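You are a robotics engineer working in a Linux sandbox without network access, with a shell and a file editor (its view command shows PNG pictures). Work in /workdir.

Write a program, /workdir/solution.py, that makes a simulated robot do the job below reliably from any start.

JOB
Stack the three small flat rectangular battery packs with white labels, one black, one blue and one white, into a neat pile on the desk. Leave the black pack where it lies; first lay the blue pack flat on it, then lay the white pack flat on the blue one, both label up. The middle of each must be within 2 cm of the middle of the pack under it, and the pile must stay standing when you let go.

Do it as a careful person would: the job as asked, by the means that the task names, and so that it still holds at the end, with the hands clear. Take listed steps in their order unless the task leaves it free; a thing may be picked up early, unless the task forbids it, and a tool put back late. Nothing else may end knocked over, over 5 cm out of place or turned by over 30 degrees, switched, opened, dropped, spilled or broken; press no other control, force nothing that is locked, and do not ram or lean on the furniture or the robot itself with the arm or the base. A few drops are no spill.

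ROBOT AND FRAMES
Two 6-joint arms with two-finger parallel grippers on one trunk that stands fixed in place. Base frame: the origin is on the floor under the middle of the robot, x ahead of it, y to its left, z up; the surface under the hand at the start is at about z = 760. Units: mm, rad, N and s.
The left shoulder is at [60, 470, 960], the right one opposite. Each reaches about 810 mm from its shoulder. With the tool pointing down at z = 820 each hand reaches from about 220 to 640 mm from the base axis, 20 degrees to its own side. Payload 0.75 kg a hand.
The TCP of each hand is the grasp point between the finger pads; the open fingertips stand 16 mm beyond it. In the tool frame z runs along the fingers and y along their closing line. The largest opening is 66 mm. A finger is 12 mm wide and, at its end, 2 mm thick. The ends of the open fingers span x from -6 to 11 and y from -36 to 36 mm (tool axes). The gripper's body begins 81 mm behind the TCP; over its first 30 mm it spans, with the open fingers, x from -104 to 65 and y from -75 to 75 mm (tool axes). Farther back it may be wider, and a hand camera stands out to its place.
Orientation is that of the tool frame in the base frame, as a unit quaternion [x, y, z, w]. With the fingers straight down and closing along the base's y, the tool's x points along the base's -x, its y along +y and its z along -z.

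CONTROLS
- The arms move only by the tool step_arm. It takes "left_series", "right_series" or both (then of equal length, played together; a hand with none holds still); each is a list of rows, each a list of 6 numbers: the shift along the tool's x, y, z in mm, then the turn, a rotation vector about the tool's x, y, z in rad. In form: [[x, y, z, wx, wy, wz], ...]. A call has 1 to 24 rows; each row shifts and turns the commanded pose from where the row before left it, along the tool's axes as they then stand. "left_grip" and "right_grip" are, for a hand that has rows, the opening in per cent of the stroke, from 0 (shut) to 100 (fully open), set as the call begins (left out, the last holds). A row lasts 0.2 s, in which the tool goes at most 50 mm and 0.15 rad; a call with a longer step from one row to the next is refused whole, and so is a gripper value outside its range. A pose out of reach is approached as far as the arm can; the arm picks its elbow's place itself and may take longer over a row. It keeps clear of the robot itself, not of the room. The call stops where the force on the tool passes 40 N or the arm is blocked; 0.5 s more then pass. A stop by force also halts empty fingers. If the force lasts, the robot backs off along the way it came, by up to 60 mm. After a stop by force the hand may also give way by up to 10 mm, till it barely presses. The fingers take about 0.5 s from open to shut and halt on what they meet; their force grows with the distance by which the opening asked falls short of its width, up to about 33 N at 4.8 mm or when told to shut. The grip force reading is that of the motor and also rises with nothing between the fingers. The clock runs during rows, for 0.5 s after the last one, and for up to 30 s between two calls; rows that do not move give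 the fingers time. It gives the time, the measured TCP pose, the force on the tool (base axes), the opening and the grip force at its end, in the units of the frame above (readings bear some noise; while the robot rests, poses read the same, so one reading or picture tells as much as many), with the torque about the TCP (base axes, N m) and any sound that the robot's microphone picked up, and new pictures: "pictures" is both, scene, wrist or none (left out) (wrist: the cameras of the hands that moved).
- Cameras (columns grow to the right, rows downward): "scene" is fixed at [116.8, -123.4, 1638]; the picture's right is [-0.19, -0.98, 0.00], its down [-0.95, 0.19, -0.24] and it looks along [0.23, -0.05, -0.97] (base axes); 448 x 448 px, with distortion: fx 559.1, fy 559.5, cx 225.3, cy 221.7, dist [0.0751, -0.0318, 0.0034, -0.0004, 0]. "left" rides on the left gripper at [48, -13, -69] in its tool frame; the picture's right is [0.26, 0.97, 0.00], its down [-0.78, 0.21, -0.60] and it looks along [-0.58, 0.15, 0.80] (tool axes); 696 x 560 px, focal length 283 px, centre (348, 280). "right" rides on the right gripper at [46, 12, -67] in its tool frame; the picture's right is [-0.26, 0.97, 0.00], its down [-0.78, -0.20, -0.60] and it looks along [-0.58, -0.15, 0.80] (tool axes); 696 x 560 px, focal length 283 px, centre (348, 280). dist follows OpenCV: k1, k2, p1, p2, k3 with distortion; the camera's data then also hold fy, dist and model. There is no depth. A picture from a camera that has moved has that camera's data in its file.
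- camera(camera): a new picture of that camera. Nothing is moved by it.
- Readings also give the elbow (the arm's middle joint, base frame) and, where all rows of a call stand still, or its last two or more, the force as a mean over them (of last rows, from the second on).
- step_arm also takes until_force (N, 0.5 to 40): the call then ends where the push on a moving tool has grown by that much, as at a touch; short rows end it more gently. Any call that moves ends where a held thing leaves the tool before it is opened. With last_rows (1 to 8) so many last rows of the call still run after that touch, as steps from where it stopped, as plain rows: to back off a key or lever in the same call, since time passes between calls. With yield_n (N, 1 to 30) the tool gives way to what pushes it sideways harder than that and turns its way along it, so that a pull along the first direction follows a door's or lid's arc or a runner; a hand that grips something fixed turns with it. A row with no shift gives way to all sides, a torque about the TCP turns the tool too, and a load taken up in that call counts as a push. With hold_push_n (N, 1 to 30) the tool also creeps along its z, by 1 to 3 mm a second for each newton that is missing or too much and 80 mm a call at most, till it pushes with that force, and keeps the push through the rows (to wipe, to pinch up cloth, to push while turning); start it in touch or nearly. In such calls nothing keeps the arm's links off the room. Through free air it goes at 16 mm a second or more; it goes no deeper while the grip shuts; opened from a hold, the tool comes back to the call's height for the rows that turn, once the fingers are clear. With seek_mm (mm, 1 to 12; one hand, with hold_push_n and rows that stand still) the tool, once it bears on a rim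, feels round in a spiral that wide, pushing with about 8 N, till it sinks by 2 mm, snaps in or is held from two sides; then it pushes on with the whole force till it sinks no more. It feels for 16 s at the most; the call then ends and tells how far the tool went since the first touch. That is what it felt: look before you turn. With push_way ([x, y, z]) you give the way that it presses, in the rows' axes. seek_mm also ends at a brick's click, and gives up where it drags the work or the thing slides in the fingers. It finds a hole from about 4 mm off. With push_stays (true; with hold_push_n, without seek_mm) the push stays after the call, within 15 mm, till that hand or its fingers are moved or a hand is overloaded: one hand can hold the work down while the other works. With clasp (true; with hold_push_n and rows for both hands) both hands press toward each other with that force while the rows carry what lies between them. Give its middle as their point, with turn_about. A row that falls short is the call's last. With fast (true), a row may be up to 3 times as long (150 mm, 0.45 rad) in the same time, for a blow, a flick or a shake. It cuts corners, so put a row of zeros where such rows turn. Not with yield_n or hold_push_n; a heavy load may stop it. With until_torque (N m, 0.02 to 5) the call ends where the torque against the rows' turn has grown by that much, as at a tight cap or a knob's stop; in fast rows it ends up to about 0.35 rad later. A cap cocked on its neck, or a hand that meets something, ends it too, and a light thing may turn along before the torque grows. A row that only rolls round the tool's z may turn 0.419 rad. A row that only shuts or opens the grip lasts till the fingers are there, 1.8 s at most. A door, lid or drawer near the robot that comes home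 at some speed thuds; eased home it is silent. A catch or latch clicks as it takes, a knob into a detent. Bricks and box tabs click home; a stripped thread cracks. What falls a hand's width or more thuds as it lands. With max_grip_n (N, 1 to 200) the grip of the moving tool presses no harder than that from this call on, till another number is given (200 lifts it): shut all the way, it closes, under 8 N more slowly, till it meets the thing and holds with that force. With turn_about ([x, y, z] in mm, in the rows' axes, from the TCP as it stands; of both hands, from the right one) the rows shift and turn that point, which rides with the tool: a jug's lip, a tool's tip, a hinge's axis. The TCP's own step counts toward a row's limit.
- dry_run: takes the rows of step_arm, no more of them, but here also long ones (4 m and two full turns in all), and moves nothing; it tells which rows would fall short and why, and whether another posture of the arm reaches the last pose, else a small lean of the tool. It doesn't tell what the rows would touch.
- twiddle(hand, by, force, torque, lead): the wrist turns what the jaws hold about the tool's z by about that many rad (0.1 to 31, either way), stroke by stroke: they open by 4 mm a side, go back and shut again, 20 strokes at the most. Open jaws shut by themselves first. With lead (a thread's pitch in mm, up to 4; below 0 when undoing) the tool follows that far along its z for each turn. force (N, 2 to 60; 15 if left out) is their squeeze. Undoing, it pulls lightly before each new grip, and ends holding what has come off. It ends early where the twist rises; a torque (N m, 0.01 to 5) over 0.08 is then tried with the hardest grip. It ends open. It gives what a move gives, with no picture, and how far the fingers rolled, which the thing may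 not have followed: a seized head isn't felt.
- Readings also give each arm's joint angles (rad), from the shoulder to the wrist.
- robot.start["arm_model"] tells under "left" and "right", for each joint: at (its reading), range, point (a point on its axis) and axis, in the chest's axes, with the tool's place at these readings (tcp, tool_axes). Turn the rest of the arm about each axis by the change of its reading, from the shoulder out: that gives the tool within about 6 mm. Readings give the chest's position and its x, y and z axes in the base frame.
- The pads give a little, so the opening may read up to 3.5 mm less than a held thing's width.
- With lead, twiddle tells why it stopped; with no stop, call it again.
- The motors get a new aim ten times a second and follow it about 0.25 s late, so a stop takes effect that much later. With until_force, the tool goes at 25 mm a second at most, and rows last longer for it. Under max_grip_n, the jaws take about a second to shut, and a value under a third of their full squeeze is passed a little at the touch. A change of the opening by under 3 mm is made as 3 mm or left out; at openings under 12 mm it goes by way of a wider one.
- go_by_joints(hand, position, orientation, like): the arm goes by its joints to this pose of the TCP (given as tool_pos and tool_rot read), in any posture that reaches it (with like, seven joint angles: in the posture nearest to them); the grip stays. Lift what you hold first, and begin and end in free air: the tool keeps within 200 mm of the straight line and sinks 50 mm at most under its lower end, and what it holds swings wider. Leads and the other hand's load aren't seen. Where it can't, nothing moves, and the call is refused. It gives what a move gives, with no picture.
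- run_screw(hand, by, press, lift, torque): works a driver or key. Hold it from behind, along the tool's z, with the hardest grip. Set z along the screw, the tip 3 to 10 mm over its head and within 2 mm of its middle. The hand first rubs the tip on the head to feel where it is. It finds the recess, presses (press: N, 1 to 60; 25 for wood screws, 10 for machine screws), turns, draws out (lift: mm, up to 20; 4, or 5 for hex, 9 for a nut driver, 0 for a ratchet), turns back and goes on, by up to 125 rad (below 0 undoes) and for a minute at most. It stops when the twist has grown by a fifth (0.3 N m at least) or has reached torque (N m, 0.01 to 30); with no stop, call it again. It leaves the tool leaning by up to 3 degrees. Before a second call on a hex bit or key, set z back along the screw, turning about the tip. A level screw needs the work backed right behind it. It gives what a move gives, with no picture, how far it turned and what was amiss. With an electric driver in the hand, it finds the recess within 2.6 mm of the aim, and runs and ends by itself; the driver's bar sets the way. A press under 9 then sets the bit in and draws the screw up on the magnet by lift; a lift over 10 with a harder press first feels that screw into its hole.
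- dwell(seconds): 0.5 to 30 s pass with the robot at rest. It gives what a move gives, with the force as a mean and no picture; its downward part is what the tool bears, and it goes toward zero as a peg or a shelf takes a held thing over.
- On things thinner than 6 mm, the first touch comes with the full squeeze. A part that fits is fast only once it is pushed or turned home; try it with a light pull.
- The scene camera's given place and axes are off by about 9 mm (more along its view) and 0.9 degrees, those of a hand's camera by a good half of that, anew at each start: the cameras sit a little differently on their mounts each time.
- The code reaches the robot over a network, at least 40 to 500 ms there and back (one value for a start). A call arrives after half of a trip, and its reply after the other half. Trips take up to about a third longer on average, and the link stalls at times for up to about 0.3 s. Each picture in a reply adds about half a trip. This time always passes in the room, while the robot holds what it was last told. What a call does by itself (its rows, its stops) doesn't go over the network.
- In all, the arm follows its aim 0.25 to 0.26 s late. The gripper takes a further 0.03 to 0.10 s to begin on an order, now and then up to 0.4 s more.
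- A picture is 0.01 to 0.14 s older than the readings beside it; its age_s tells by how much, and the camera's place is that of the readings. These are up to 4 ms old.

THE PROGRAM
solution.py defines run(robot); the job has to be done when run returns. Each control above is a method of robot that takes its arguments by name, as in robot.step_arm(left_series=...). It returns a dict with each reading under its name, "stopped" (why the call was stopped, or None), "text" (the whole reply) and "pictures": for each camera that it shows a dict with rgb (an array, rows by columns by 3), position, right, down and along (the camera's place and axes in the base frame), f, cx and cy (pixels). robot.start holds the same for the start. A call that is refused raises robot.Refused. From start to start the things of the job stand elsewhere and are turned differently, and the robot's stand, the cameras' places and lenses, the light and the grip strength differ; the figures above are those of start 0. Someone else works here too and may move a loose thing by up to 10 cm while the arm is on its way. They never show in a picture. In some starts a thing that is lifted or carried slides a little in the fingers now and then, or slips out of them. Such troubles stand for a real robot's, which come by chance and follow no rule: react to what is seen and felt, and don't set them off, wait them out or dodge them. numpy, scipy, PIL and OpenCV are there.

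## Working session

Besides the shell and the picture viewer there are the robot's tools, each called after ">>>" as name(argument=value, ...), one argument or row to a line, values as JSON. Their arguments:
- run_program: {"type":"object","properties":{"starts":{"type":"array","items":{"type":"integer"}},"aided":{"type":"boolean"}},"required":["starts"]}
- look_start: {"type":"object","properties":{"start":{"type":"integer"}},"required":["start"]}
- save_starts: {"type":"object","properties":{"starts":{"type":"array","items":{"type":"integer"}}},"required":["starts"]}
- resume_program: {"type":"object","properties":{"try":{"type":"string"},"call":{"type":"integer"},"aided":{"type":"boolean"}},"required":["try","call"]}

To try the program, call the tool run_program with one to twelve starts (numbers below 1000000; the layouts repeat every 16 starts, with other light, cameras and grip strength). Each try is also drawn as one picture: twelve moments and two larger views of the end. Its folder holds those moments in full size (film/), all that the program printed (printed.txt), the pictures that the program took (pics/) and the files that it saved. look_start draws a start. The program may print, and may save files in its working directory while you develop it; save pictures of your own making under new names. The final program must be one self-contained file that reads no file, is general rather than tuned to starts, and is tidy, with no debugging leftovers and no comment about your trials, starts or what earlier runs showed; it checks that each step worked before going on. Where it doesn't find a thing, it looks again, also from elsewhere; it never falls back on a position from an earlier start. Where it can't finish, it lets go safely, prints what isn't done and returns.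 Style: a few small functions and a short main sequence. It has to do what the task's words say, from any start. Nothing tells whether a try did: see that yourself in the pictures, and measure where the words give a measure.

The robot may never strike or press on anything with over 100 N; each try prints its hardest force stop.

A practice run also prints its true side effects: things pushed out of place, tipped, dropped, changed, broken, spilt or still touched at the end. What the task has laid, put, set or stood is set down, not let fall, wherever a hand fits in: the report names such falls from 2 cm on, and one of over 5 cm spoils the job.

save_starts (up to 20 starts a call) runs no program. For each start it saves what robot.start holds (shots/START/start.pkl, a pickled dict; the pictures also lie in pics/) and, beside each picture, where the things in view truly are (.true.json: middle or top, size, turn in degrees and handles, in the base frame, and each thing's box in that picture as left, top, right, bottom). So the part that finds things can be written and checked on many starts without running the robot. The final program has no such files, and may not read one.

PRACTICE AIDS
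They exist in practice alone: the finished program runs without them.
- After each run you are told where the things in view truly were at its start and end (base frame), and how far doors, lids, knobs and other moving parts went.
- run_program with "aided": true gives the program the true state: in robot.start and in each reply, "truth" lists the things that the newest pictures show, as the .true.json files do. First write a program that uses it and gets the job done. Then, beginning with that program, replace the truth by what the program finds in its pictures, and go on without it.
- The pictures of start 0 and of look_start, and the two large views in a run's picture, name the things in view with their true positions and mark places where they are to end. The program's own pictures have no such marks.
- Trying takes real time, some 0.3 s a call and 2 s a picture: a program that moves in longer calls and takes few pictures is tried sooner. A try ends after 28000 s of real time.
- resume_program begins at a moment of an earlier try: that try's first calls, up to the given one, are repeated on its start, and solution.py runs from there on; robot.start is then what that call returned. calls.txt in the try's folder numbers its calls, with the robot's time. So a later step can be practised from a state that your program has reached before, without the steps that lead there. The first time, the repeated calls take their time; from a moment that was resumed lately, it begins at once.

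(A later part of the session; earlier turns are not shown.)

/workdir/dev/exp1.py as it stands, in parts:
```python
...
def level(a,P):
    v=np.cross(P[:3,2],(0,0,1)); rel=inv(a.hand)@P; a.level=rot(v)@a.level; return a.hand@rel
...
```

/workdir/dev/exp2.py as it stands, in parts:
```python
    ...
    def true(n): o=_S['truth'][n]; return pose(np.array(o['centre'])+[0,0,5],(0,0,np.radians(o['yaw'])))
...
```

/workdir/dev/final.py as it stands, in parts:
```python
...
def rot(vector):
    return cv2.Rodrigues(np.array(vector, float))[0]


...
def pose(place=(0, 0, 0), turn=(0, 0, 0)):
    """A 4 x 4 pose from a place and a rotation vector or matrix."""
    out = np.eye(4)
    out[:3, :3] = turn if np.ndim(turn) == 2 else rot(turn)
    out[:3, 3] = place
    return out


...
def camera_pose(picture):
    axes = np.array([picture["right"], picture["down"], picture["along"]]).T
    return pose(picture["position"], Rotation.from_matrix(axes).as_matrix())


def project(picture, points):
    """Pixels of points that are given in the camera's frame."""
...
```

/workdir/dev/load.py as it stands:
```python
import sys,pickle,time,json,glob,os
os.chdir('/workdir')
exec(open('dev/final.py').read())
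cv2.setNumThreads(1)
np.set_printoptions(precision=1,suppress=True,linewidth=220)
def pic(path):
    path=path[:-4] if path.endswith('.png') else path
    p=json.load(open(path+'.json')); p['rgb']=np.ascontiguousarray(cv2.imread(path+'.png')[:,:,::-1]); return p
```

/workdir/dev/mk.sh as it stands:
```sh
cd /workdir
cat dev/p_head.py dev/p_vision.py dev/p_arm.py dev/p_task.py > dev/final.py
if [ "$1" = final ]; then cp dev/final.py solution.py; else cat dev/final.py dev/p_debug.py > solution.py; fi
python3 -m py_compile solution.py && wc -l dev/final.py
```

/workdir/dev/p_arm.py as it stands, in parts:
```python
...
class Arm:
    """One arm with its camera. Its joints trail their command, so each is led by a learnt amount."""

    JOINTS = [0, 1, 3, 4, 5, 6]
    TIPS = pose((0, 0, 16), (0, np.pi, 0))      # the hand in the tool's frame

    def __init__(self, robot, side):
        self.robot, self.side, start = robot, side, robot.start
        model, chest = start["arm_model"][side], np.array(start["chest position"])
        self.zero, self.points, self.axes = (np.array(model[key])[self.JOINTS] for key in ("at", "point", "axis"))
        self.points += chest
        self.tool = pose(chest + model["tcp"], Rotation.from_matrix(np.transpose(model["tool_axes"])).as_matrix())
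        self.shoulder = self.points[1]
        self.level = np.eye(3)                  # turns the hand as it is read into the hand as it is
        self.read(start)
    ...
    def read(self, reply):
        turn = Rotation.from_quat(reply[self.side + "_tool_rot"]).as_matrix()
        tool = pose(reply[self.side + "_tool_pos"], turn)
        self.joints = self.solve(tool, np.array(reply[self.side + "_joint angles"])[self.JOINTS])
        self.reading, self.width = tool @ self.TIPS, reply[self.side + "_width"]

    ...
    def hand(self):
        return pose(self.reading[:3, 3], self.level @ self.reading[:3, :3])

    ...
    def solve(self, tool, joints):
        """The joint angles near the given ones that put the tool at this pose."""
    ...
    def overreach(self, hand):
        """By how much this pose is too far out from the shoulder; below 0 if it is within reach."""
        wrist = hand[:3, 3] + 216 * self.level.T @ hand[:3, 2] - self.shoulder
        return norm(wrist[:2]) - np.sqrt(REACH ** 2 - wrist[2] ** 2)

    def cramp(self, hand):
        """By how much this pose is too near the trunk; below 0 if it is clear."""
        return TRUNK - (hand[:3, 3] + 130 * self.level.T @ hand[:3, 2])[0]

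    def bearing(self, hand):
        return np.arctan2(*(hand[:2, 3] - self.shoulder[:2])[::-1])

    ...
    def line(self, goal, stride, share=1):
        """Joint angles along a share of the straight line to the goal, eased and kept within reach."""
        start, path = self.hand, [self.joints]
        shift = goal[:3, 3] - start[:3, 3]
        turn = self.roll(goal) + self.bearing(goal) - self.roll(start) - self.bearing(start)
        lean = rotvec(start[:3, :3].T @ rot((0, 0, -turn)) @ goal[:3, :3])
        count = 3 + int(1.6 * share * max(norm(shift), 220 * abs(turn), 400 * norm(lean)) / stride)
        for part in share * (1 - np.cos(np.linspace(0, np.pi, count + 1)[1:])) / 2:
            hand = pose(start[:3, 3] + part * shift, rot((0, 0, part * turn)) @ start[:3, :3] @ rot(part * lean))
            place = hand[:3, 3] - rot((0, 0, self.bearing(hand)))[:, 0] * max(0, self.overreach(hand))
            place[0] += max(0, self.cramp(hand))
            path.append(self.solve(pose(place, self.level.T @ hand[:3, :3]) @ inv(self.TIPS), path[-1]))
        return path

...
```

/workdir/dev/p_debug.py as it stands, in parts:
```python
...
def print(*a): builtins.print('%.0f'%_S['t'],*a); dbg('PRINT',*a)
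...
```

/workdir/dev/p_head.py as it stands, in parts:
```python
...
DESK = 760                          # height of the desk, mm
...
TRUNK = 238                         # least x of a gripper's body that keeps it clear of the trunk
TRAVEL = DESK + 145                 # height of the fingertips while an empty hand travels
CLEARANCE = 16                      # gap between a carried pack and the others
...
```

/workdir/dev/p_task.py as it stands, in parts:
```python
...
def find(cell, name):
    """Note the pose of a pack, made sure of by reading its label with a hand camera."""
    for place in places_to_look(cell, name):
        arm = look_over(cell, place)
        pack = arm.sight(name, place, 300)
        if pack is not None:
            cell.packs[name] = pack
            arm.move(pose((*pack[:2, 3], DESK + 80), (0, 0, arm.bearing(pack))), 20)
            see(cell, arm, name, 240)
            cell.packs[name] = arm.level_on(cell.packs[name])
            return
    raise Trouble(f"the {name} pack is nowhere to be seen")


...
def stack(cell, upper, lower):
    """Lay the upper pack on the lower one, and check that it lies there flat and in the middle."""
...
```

View /tmp/f.png

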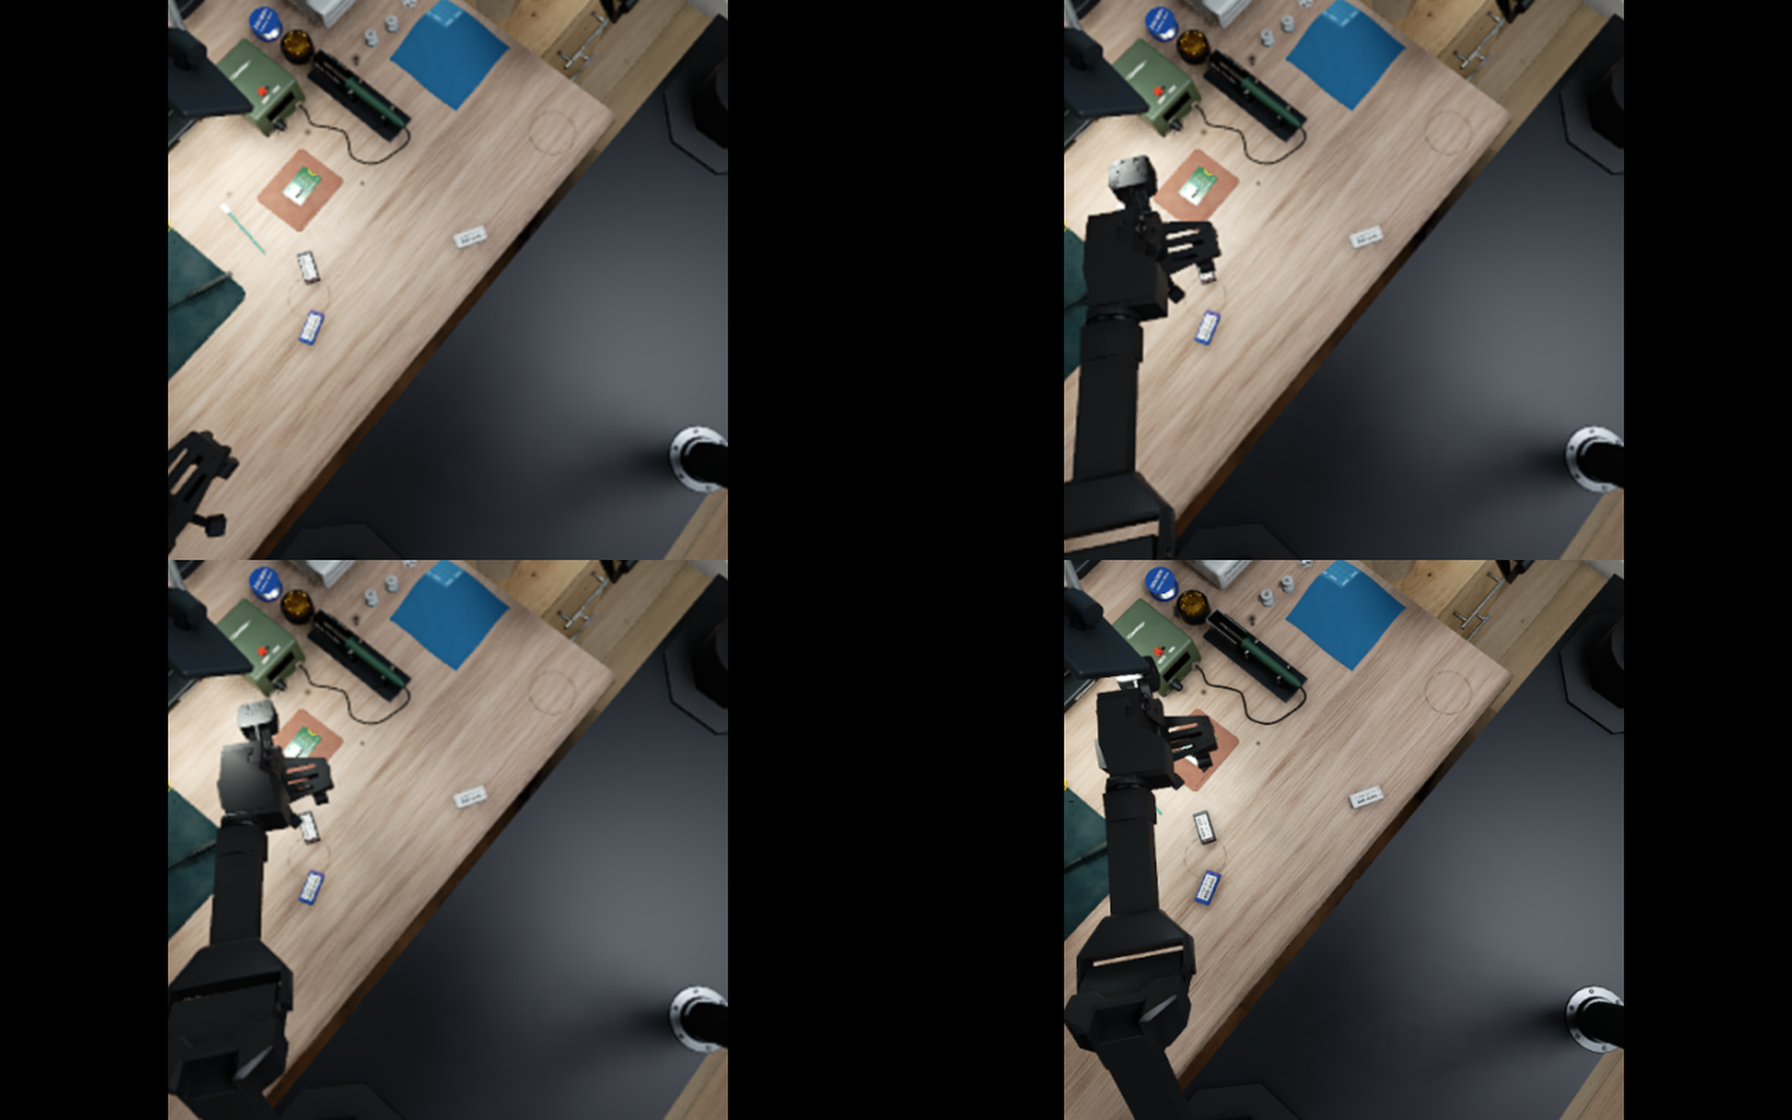

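```bash
cd /workdir && ls shots/10 shots/10/pics && python3 -c "
from PIL import Image, ImageDraw
import glob,json
o=Image.new('RGB',(448*4,448*4))
for k in range(16):
    f=glob.glob('shots/%d/pics/*scene*.png'%k)[0]
    i=Image.open(f).convert('RGB'); d=ImageDraw.Draw(i); d.text((5,430),str(k),fill=(255,255,0))
    o.paste(i,((k%4)*448,(k//4)*448))
    t=json.load(open(glob.glob('shots/%d/pics/*scene*.true.json'%k)[0])); t=t if isinstance(t,list) else t['things']
    c=json.load(open(f[:-4]+'.json'))
    print(k,[ (x['name'][:14],x['centre'][:2],x.get('yaw')) for x in t if x['name'] in('soldering station','silicone heat mat','work mat')], c.get('position'))
o.save('/tmp/f.png')
"
```

```text
shots/10:
pics
start.pkl

shots/10/pics:
000_left.json
000_left.png
000_left.true.json
000_right.json
000_right.png
000_right.true.json
000_scene.json
000_scene.png
000_scene.true.json
0 [('silicone heat ', [638.0, -88.0], -88.0)] [116.8, -123.4, 1638.0]
1 [('silicone heat ', [588.0, -88.0], -88.0), ('work mat', [653.0, 247.0], -90.0)] [114.3, 84.3, 1640.9]
2 [('silicone heat ', [588.0, -38.0], -88.0)] [155.9, -91.1, 1593.1]
3 [('silicone heat ', [638.0, -138.0], -88.0)] [139.6, 110.0, 1602.0]
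4 [('silicone heat ', [538.0, -38.0], -88.0), ('work mat', [603.0, 297.0], -90.0)] [42.1, 122.5, 1616.4]
5 [('silicone heat ', [588.0, -88.0], -88.0), ('work mat', [653.0, 247.0], -90.0)] [82.5, -31.0, 1600.4]
6 [('silicone heat ', [638.0, -38.0], -88.0)] [436.9, 22.9, 1622.4]
7 [('silicone heat ', [588.0, -188.0], -88.0), ('work mat', [653.0, 147.0], -90.0)] [165.3, 209.8, 1940.6]
8 [('work mat', [603.0, 297.0], -90.0), ('silicone heat ', [538.0, -38.0], -88.0)] [206.2, 170.7, 1653.2]
9 [('silicone heat ', [638.0, -88.0], -88.0)] [553.5, -17.2, 1554.7]
10 [('silicone heat ', [538.0, 62.0], -88.0), ('work mat', [603.0, 397.0], -90.0)] [124.4, 163.0, 1673.6]
11 [('work mat', [653.0, 347.0], -90.0)] [36.1, -60.1, 1646.8]
12 [('silicone heat ', [538.0, 62.0], -88.0), ('work mat', [603.0, 397.0], -90.0)] [396.0, 107.9, 1628.6]
13 [('work mat', [603.0, 397.0], -90.0), ('silicone heat ', [538.0, 62.0], -88.0)] [19.2, -108.0, 1615.2]
14 [('silicone heat ', [538.0, -38.0], -88.0)] [489.8, 35.6, 1586.3]
15 [('silicone heat ', [638.0, -138.0], -88.0)] [180.2, -92.8, 1638.2]
```

View /tmp/f.png

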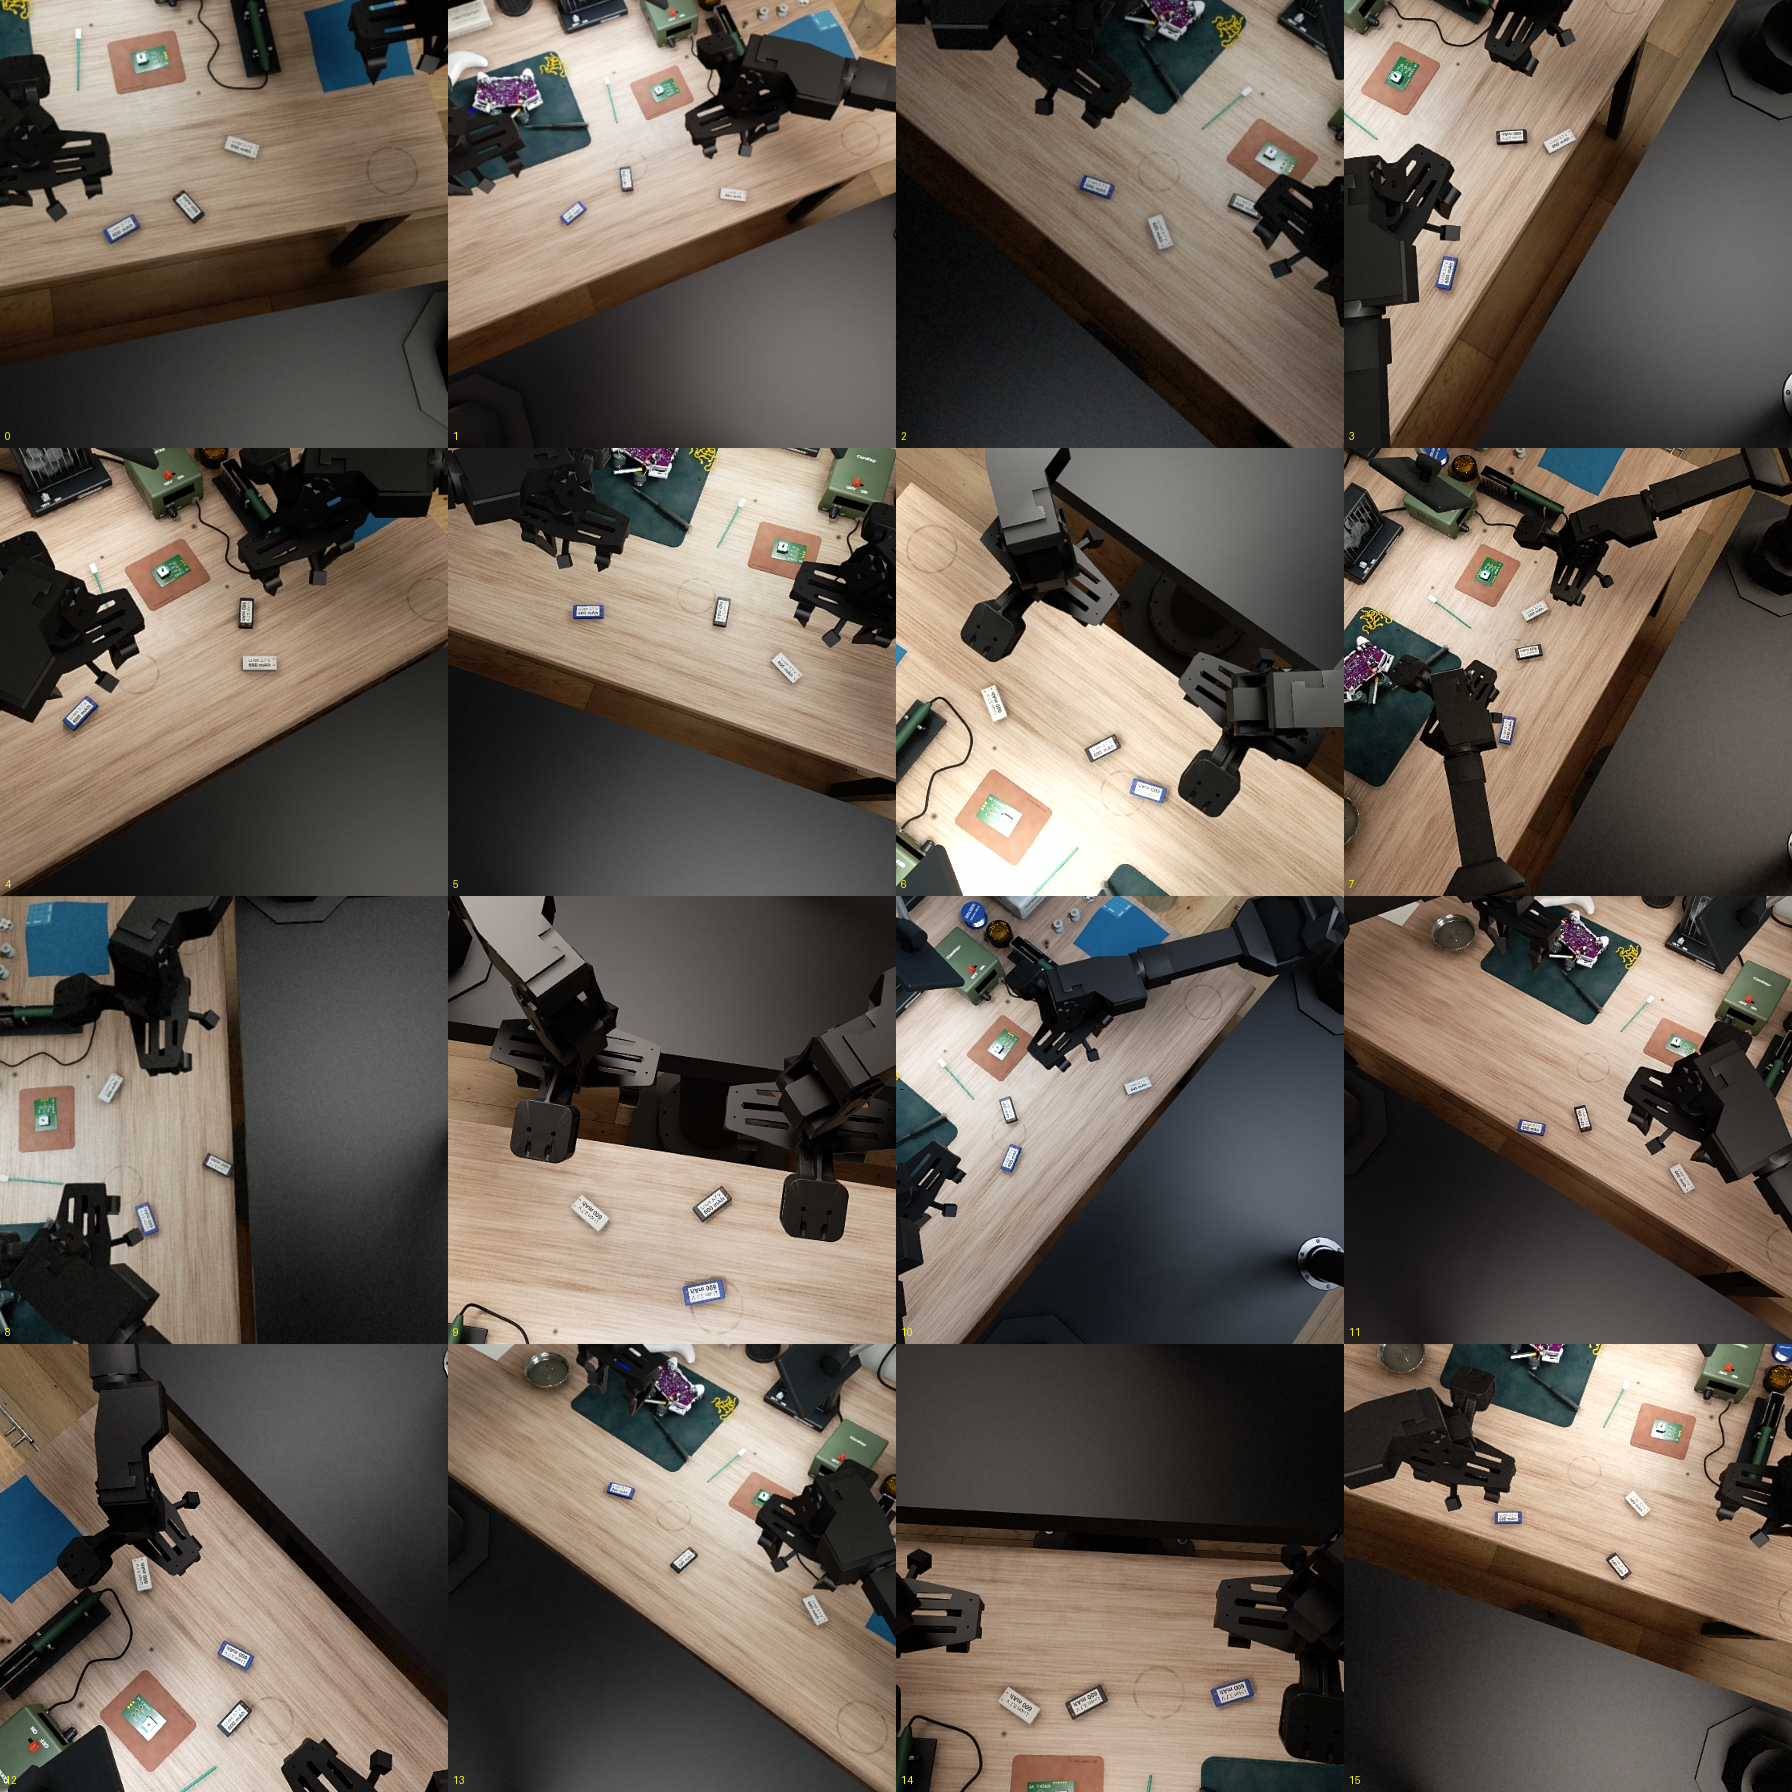

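```bash
cd /workdir && python3 -c "
from PIL import Image, ImageDraw
import glob,json
crops={7:(0,0),10:(0,0),12:(0,288),13:(288,0),11:(288,0),4:(40,0)}
o=Image.new('RGB',(640*3,640*2))
for n,(k,(x,y)) in enumerate(crops.items()):
    i=Image.open('shots/%d/pics/000_scene.png'%k).convert('RGB').crop((x,y,x+160,y+160)).point(lambda v:int(255*(v/255)**0.6)).resize((640,640),Image.BICUBIC)
    d=ImageDraw.Draw(i)
    for g in range(0,160,20):
        d.line((g*4,0,g*4,8),fill=(255,255,0)); d.text((g*4+2,8),str(x+g),fill=(255,255,0)); d.line((0,g*4,8,g*4),fill=(255,255,0)); d.text((10,g*4),str(y+g),fill=(255,255,0))
    d.text((600,620),str(k),fill=(255,0,0))
    o.paste(i,((n%3)*640,(n//3)*640))
o.save('/tmp/f.png')
"
```

```text
(no output)
```

View /tmp/f.png

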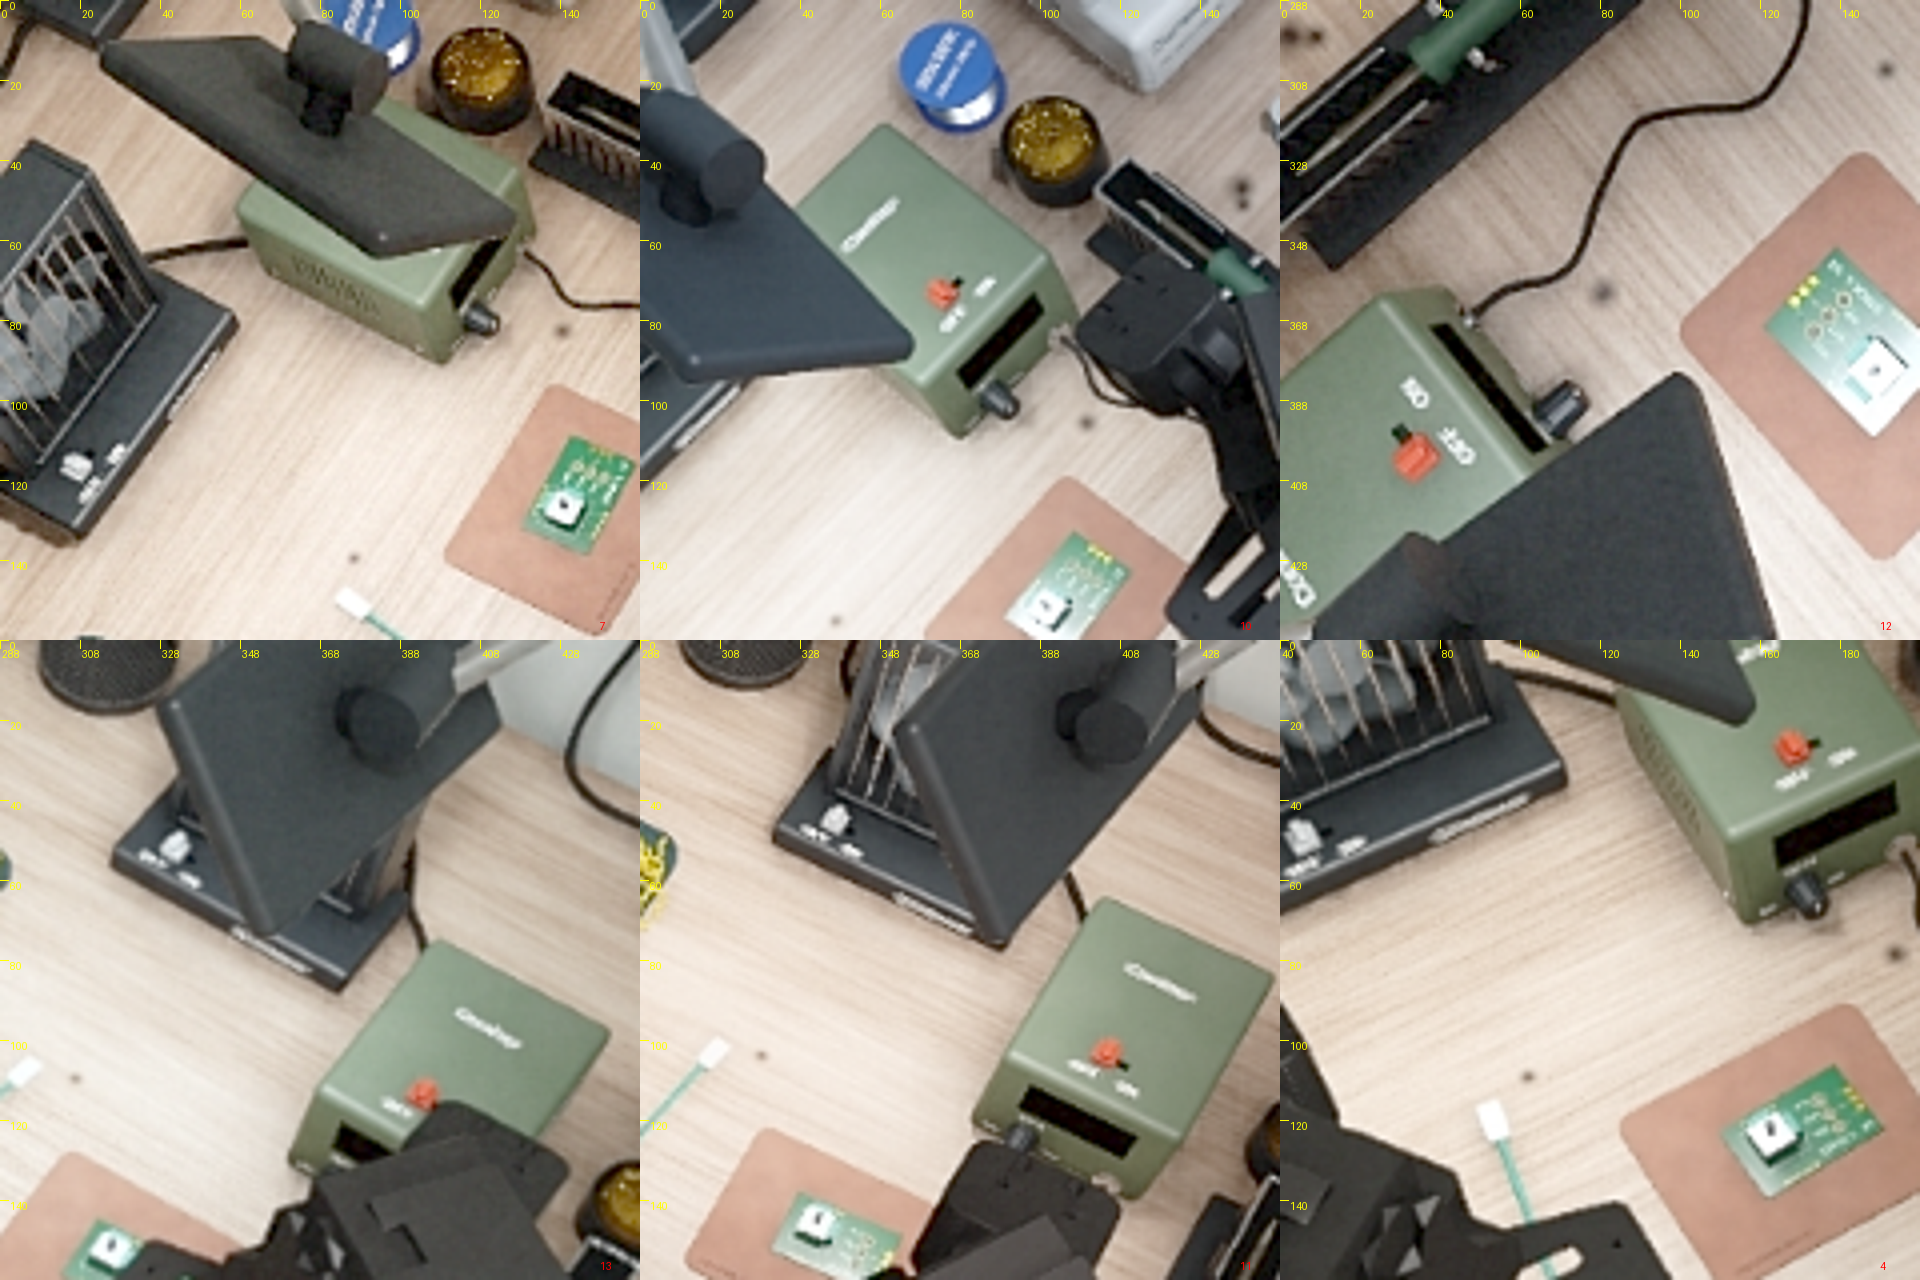

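```bash
cd /workdir && cat > /tmp/tri.py <<'E'
exec(open('/workdir/dev/load.py').read())
import pickle
from scipy.optimize import least_squares
off={7:(588,-188),10:(538,62),12:(538,62),13:(538,62),11:(588,12),4:(538,-38)}
C={'A':{7:(128,54),10:(67.5,86),12:(100,382),13:(355,72),11:(378,76),4:(156,19)},
   'B':{7:(95,62),10:(11,93),13:(330,15),11:(354,22)},
   'D':{7:(66,11),13:(412,21),11:(428,11)}}
for n,obs in C.items():
    def res(p):
        r=[]
        for k,uv in obs.items():
            pc=pickle.load(open('/workdir/shots/%d/start.pkl'%k,'rb'))['pictures']['scene']
            P=np.array([p[0]+off[k][0],p[1]+off[k][1],p[2],1.])
            r+=list(project(pc,(inv(camera_pose(pc))@P)[:3]).astype(float)-uv)
        return np.array(r)
    s=least_squares(res,[50,0,1050],diff_step=1e-2,x_scale=10)
    print(n,'rel. to heat mat',s.x.round(0),'res',s.fun.round(0))
E
python3 /tmp/tri.py
python3 - <<'E'
import json,glob
for k in range(16):
    t={}
    for f in glob.glob('/workdir/shots/%d/pics/*.true.json'%k):
        d=json.load(open(f)); d=d if isinstance(d,list) else d['things']
        for o in d: t[o['name']]=o
    m=t.get('silicone heat mat'); w=t.get('work mat')
    mat=m['centre'][:2] if m else [w['centre'][0]-65,w['centre'][1]-335]
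    print(k,mat,[(n,t[n+' cell pack']['centre'][:2],[t[n+' cell pack']['centre'][0]-mat[0],t[n+' cell pack']['centre'][1]-mat[1]]) for n in('black','blue','white') if n+' cell pack' in t])
E
```

```text
A rel. to heat mat [  -6.  -14. 1025.] res [  5.   3.   9.   4.  -9.   3. -10.   9.  -5. -13.   3.  -6.]
B rel. to heat mat [  41.    0. 1053.] res [  7. -19.  31. -24.  27.  29.  30.   4.]
D rel. to heat mat [ 151.    0. 1024.] res [-14.  14. -24.  -7. -21. -17.]
0 [638.0, -88.0] [('black', [370.0, -114.0], [-268.0, -26.0]), ('blue', [354.0, -5.0], [-284.0, 83.0]), ('white', [453.0, -217.0], [-185.0, -129.0])]
1 [588.0, -88.0] [('black', [424.0, 60.0], [-164.0, 148.0]), ('blue', [395.0, 190.0], [-193.0, 278.0]), ('white', [305.0, -138.0], [-283.0, -50.0])]
2 [588.0, -38.0] [('black', [492.0, -56.0], [-96.0, -18.0]), ('blue', [362.0, 149.0], [-226.0, 187.0]), ('white', [369.0, 22.0], [-219.0, 60.0])]
3 [638.0, -138.0] [('black', [402.0, -142.0], [-236.0, -4.0]), ('blue', [366.0, 119.0], [-272.0, 257.0]), ('white', [324.0, -178.0], [-314.0, -40.0])]
4 [538.0, -38.0] [('black', [403.0, -116.0], [-135.0, -78.0]), ('blue', [383.0, 196.0], [-155.0, 234.0]), ('white', [314.0, -88.0], [-224.0, -50.0])]
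5 [588.0, -88.0] [('black', [433.0, -14.0], [-155.0, 74.0]), ('blue', [354.0, 211.0], [-234.0, 299.0]), ('white', [370.0, -151.0], [-218.0, -63.0])]
6 [638.0, -38.0] [('black', [463.0, 23.0], [-175.0, 61.0]), ('blue', [473.0, 119.0], [-165.0, 157.0]), ('white', [509.0, -158.0], [-129.0, -120.0])]
7 [588.0, -188.0] [('black', [422.0, -81.0], [-166.0, 107.0]), ('blue', [376.0, 79.0], [-212.0, 267.0]), ('white', [457.0, -165.0], [-131.0, 23.0])]
8 [538.0, -38.0] [('black', [227.0, 63.0], [-311.0, 101.0]), ('blue', [356.0, 151.0], [-182.0, 189.0]), ('white', [421.0, -89.0], [-117.0, -51.0])]
9 [638.0, -88.0] [('black', [367.0, 15.0], [-271.0, 103.0]), ('blue', [487.0, 20.0], [-151.0, 108.0]), ('white', [408.0, -153.0], [-230.0, -65.0])]
10 [538.0, 62.0] [('black', [433.0, 154.0], [-105.0, 92.0]), ('blue', [361.0, 224.0], [-177.0, 162.0]), ('white', [259.0, -59.0], [-279.0, -121.0])]
11 [588.0, 12.0] [('black', [338.0, 97.0], [-250.0, 85.0]), ('blue', [267.0, 174.0], [-321.0, 162.0]), ('white', [334.0, -127.0], [-254.0, -139.0])]
12 [538.0, 62.0] [('black', [438.0, 150.0], [-100.0, 88.0]), ('blue', [373.0, 82.0], [-165.0, 20.0]), ('white', [397.0, -116.0], [-141.0, -178.0])]
13 [538.0, 62.0] [('black', [332.0, 113.0], [-206.0, 51.0]), ('blue', [378.0, 309.0], [-160.0, 247.0]), ('white', [396.0, -136.0], [-142.0, -198.0])]
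14 [538.0, -38.0] [('black', [419.0, -8.0], [-119.0, 30.0]), ('blue', [395.0, 189.0], [-143.0, 227.0]), ('white', [428.0, -98.0], [-110.0, -60.0])]
15 [638.0, -138.0] [('black', [333.0, -140.0], [-305.0, -2.0]), ('blue', [355.0, 105.0], [-283.0, 243.0]), ('white', [468.0, -136.0], [-170.0, 2.0])]
```

```bash
cd /workdir && sed -i 's/s=least_squares(res,\[50,0,1050\],diff_step=1e-2,x_scale=10)/s=least_squares(res,[50,30,1050],jac=lambda p:np.array([(res(p+d)-res(p-d))\/2 for d in np.eye(3)]).T)/' /tmp/tri.py && python3 /tmp/tri.py
```

```text
A rel. to heat mat [  -6.  -14. 1025.] res [  5.   3.   9.   4.  -9.   3. -10.   9.  -5. -13.   3.  -6.]
B rel. to heat mat [  26.   50. 1073.] res [ -4.   1.   8.  -2.  -4.   9.   1. -13.]
D rel. to heat mat [ 150.  -40. 1021.] res [-0. -2. -2.  6.  0. -6.]
```

```bash
cd /workdir && cat > /tmp/hull.py <<'E'
exec(open('/workdir/dev/load.py').read())
import pickle,glob
X,Y,Z=np.meshgrid(np.arange(-120,200,4),np.arange(-100,101,4),np.arange(0,320,4),indexing='ij')
P=np.stack([X,Y,Z,np.ones_like(X)],-1).reshape(-1,4).astype(float)
seen=np.zeros(len(P)); light=np.zeros(len(P))
for k in range(60):
    try: s=pickle.load(open('/workdir/shots/%d/start.pkl'%k,'rb'))
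    except Exception: continue
    for side,other in (('left','right'),('right','left')):
        H=pose(s[side+'_tool_pos'],Rotation.from_quat(s[side+'_tool_rot']).as_matrix())@Arm.TIPS
        for cam in ('scene',other):
            pc=s['pictures'][cam]; Q=(P@(inv(camera_pose(pc))@H).T)[:,:3]
            uv=project(pc,Q).round().astype(int); h,w=pc['rgb'].shape[:2]
            ok=(Q[:,2]>60)&(uv[:,0]>=0)&(uv[:,0]<w)&(uv[:,1]>=0)&(uv[:,1]<h)
            rgb=pc['rgb'].astype(float); g=(rgb.max(2)>110)&((rgb[...,0]-rgb[...,2]>25)|(cam!='scene'))
            seen[ok]+=1; light[ok]+=g[uv[ok,1],uv[ok,0]]
f=((light+.5)/(seen+1)).reshape(X.shape)
side=f.min(1).T[::-1]; top=f[:,:,20:].min(2).T[::-1]
im=np.vstack([side,top]); im=np.clip(im*3,0,1)*255
im=cv2.resize(im.astype(np.uint8),None,fx=8,fy=8,interpolation=cv2.INTER_NEAREST); im=cv2.cvtColor(im,cv2.COLOR_GRAY2BGR)
for x in range(-100,200,50): cv2.line(im,((x+120)*2,0),((x+120)*2,im.shape[0]),(0,0,255),1); cv2.putText(im,str(x),((x+120)*2+2,12),0,.45,(0,0,255))
for z in range(0,320,50): cv2.line(im,(0,640-z*2),(640,640-z*2),(255,0,0),1); cv2.putText(im,str(z),(2,640-z*2-2),0,.45,(255,0,0))
for y in range(-100,101,50): cv2.line(im,(0,844-y*2),(640,844-y*2),(0,160,0),1)
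cv2.imwrite('/tmp/f.png',im)
E
python3 /tmp/hull.py
```

```text
(no output)
```

View /tmp/f.png

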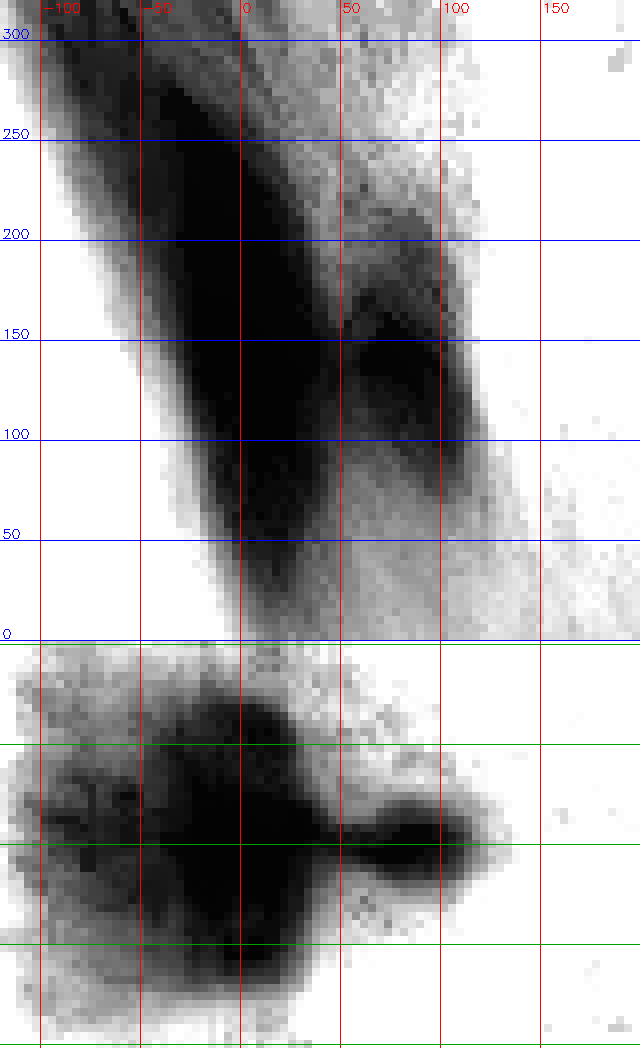

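```bash
cd /workdir && python3 - <<'E'
import re
def sub(f,a,b):
    s=open(f).read(); assert s.count(a)==1,(f,a,s.count(a)); open(f,'w').write(s.replace(a,b))
sub('dev/p_head.py',"TRAVEL = DESK + 145 ","LAMP = (490, DESK + 240)            # the desk lamp's head hangs beyond this x and over this z\nTRAVEL = DESK + 145 ")
sub('dev/p_arm.py','''    def bearing(self, hand):''','''    def overhang(self, hand):
        """By how much this pose must be drawn back to keep the gripper's body clear of the lamp."""
        x, _, z, _ = hand @ self.BODY
        return np.minimum(x - LAMP[0], 3 * (z - LAMP[1])).max()

    def bearing(self, hand):''')
sub('dev/p_arm.py','''      # the hand in the tool's frame
''','''      # the hand in the tool's frame
    BODY = np.transpose([(x, way * y, 160, 1) for x, y in ((120, 25), (20, 75)) for way in (-1, 1)])
''')
sub('dev/p_arm.py','''            place = hand[:3, 3] - rot((0, 0, self.bearing(hand)))[:, 0] * max(0, self.overreach(hand))
            place[0] += max(0, self.cramp(hand))
            path.append(self.solve(pose(place, self.level.T @ hand[:3, :3]) @ inv(self.TIPS), path[-1]))
''','''            hand[0, 3] += max(0, self.cramp(hand)) - max(0, self.overhang(hand))
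            place = hand[:3, 3] - rot((0, 0, self.bearing(hand)))[:, 0] * max(0, self.overreach(hand))
            path.append(self.solve(pose(place, self.level.T @ hand[:3, :3]) @ inv(self.TIPS), path[-1]))
''')
sub('dev/p_arm.py','eased and kept within reach.','eased and kept within bounds.')
sub('dev/p_task.py','DESK + 80), (0, 0, arm.bearing(pack))','DESK + 75), (0, 0, arm.bearing(pack))')
E
sh dev/mk.sh
```

```text
761 dev/final.py
```

```bash
cd /workdir && python3 - <<'E'
def sub(f,a,b):
    s=open(f).read(); assert s.count(a)==1,(f,a,s.count(a)); open(f,'w').write(s.replace(a,b))
sub('dev/p_arm.py','''            hand[0, 3] += max(0, self.cramp(hand)) - max(0, self.overhang(hand))
            place = hand[:3, 3] - rot((0, 0, self.bearing(hand)))[:, 0] * max(0, self.overreach(hand))
            path.append(self.solve(pose(place, self.level.T @ hand[:3, :3]) @ inv(self.TIPS), path[-1]))
''','''            hand[0, 3] -= max(0, self.overhang(hand))
            hand[:3, 3] -= max(0, self.overreach(hand)) * rot((0, 0, self.bearing(hand)))[:, 0]
            hand[0, 3] += max(0, self.cramp(hand))
            path.append(self.solve(pose(hand[:3, 3], self.level.T @ hand[:3, :3]) @ inv(self.TIPS), path[-1]))
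''')
E
sh dev/mk.sh; cat dev/ev.sh dev/tr.sh
```

```text
762 dev/final.py
for r in "$@"; do echo "== $r: $(grep -E ' c *[0-9]+ [A-Z]' /workdir/runs/$r/trace.txt | grep -vE 'TOUCH_DOWN|BRING_DOWN|RELEASE|CARRY|APPROACH|WITHDRAW| STACK | LAY | PICK ' | sed -E 's/^ *([0-9]+)\.[0-9] c *[0-9]+ /\1 /; s/ target.*//; s/Trying again, since //; s/  +/ /g; s/STACKED ([a-z]+).*/OK-\1/; s/; the commanded.*//' | uniq | tr '\n' '|')"; done
# usage: tr.sh RUN from to   (robot seconds)
awk -v a=$2 -v b=$3 '$1>=a && $1<=b' /workdir/runs/$1/trace.txt | sed -e 's/  */ /g; s/\[ /[/g; s/ \]/]/g; s/ E \[.*//; s/ cam \[.*//; s/ over .*//' | cut -c1-170
```

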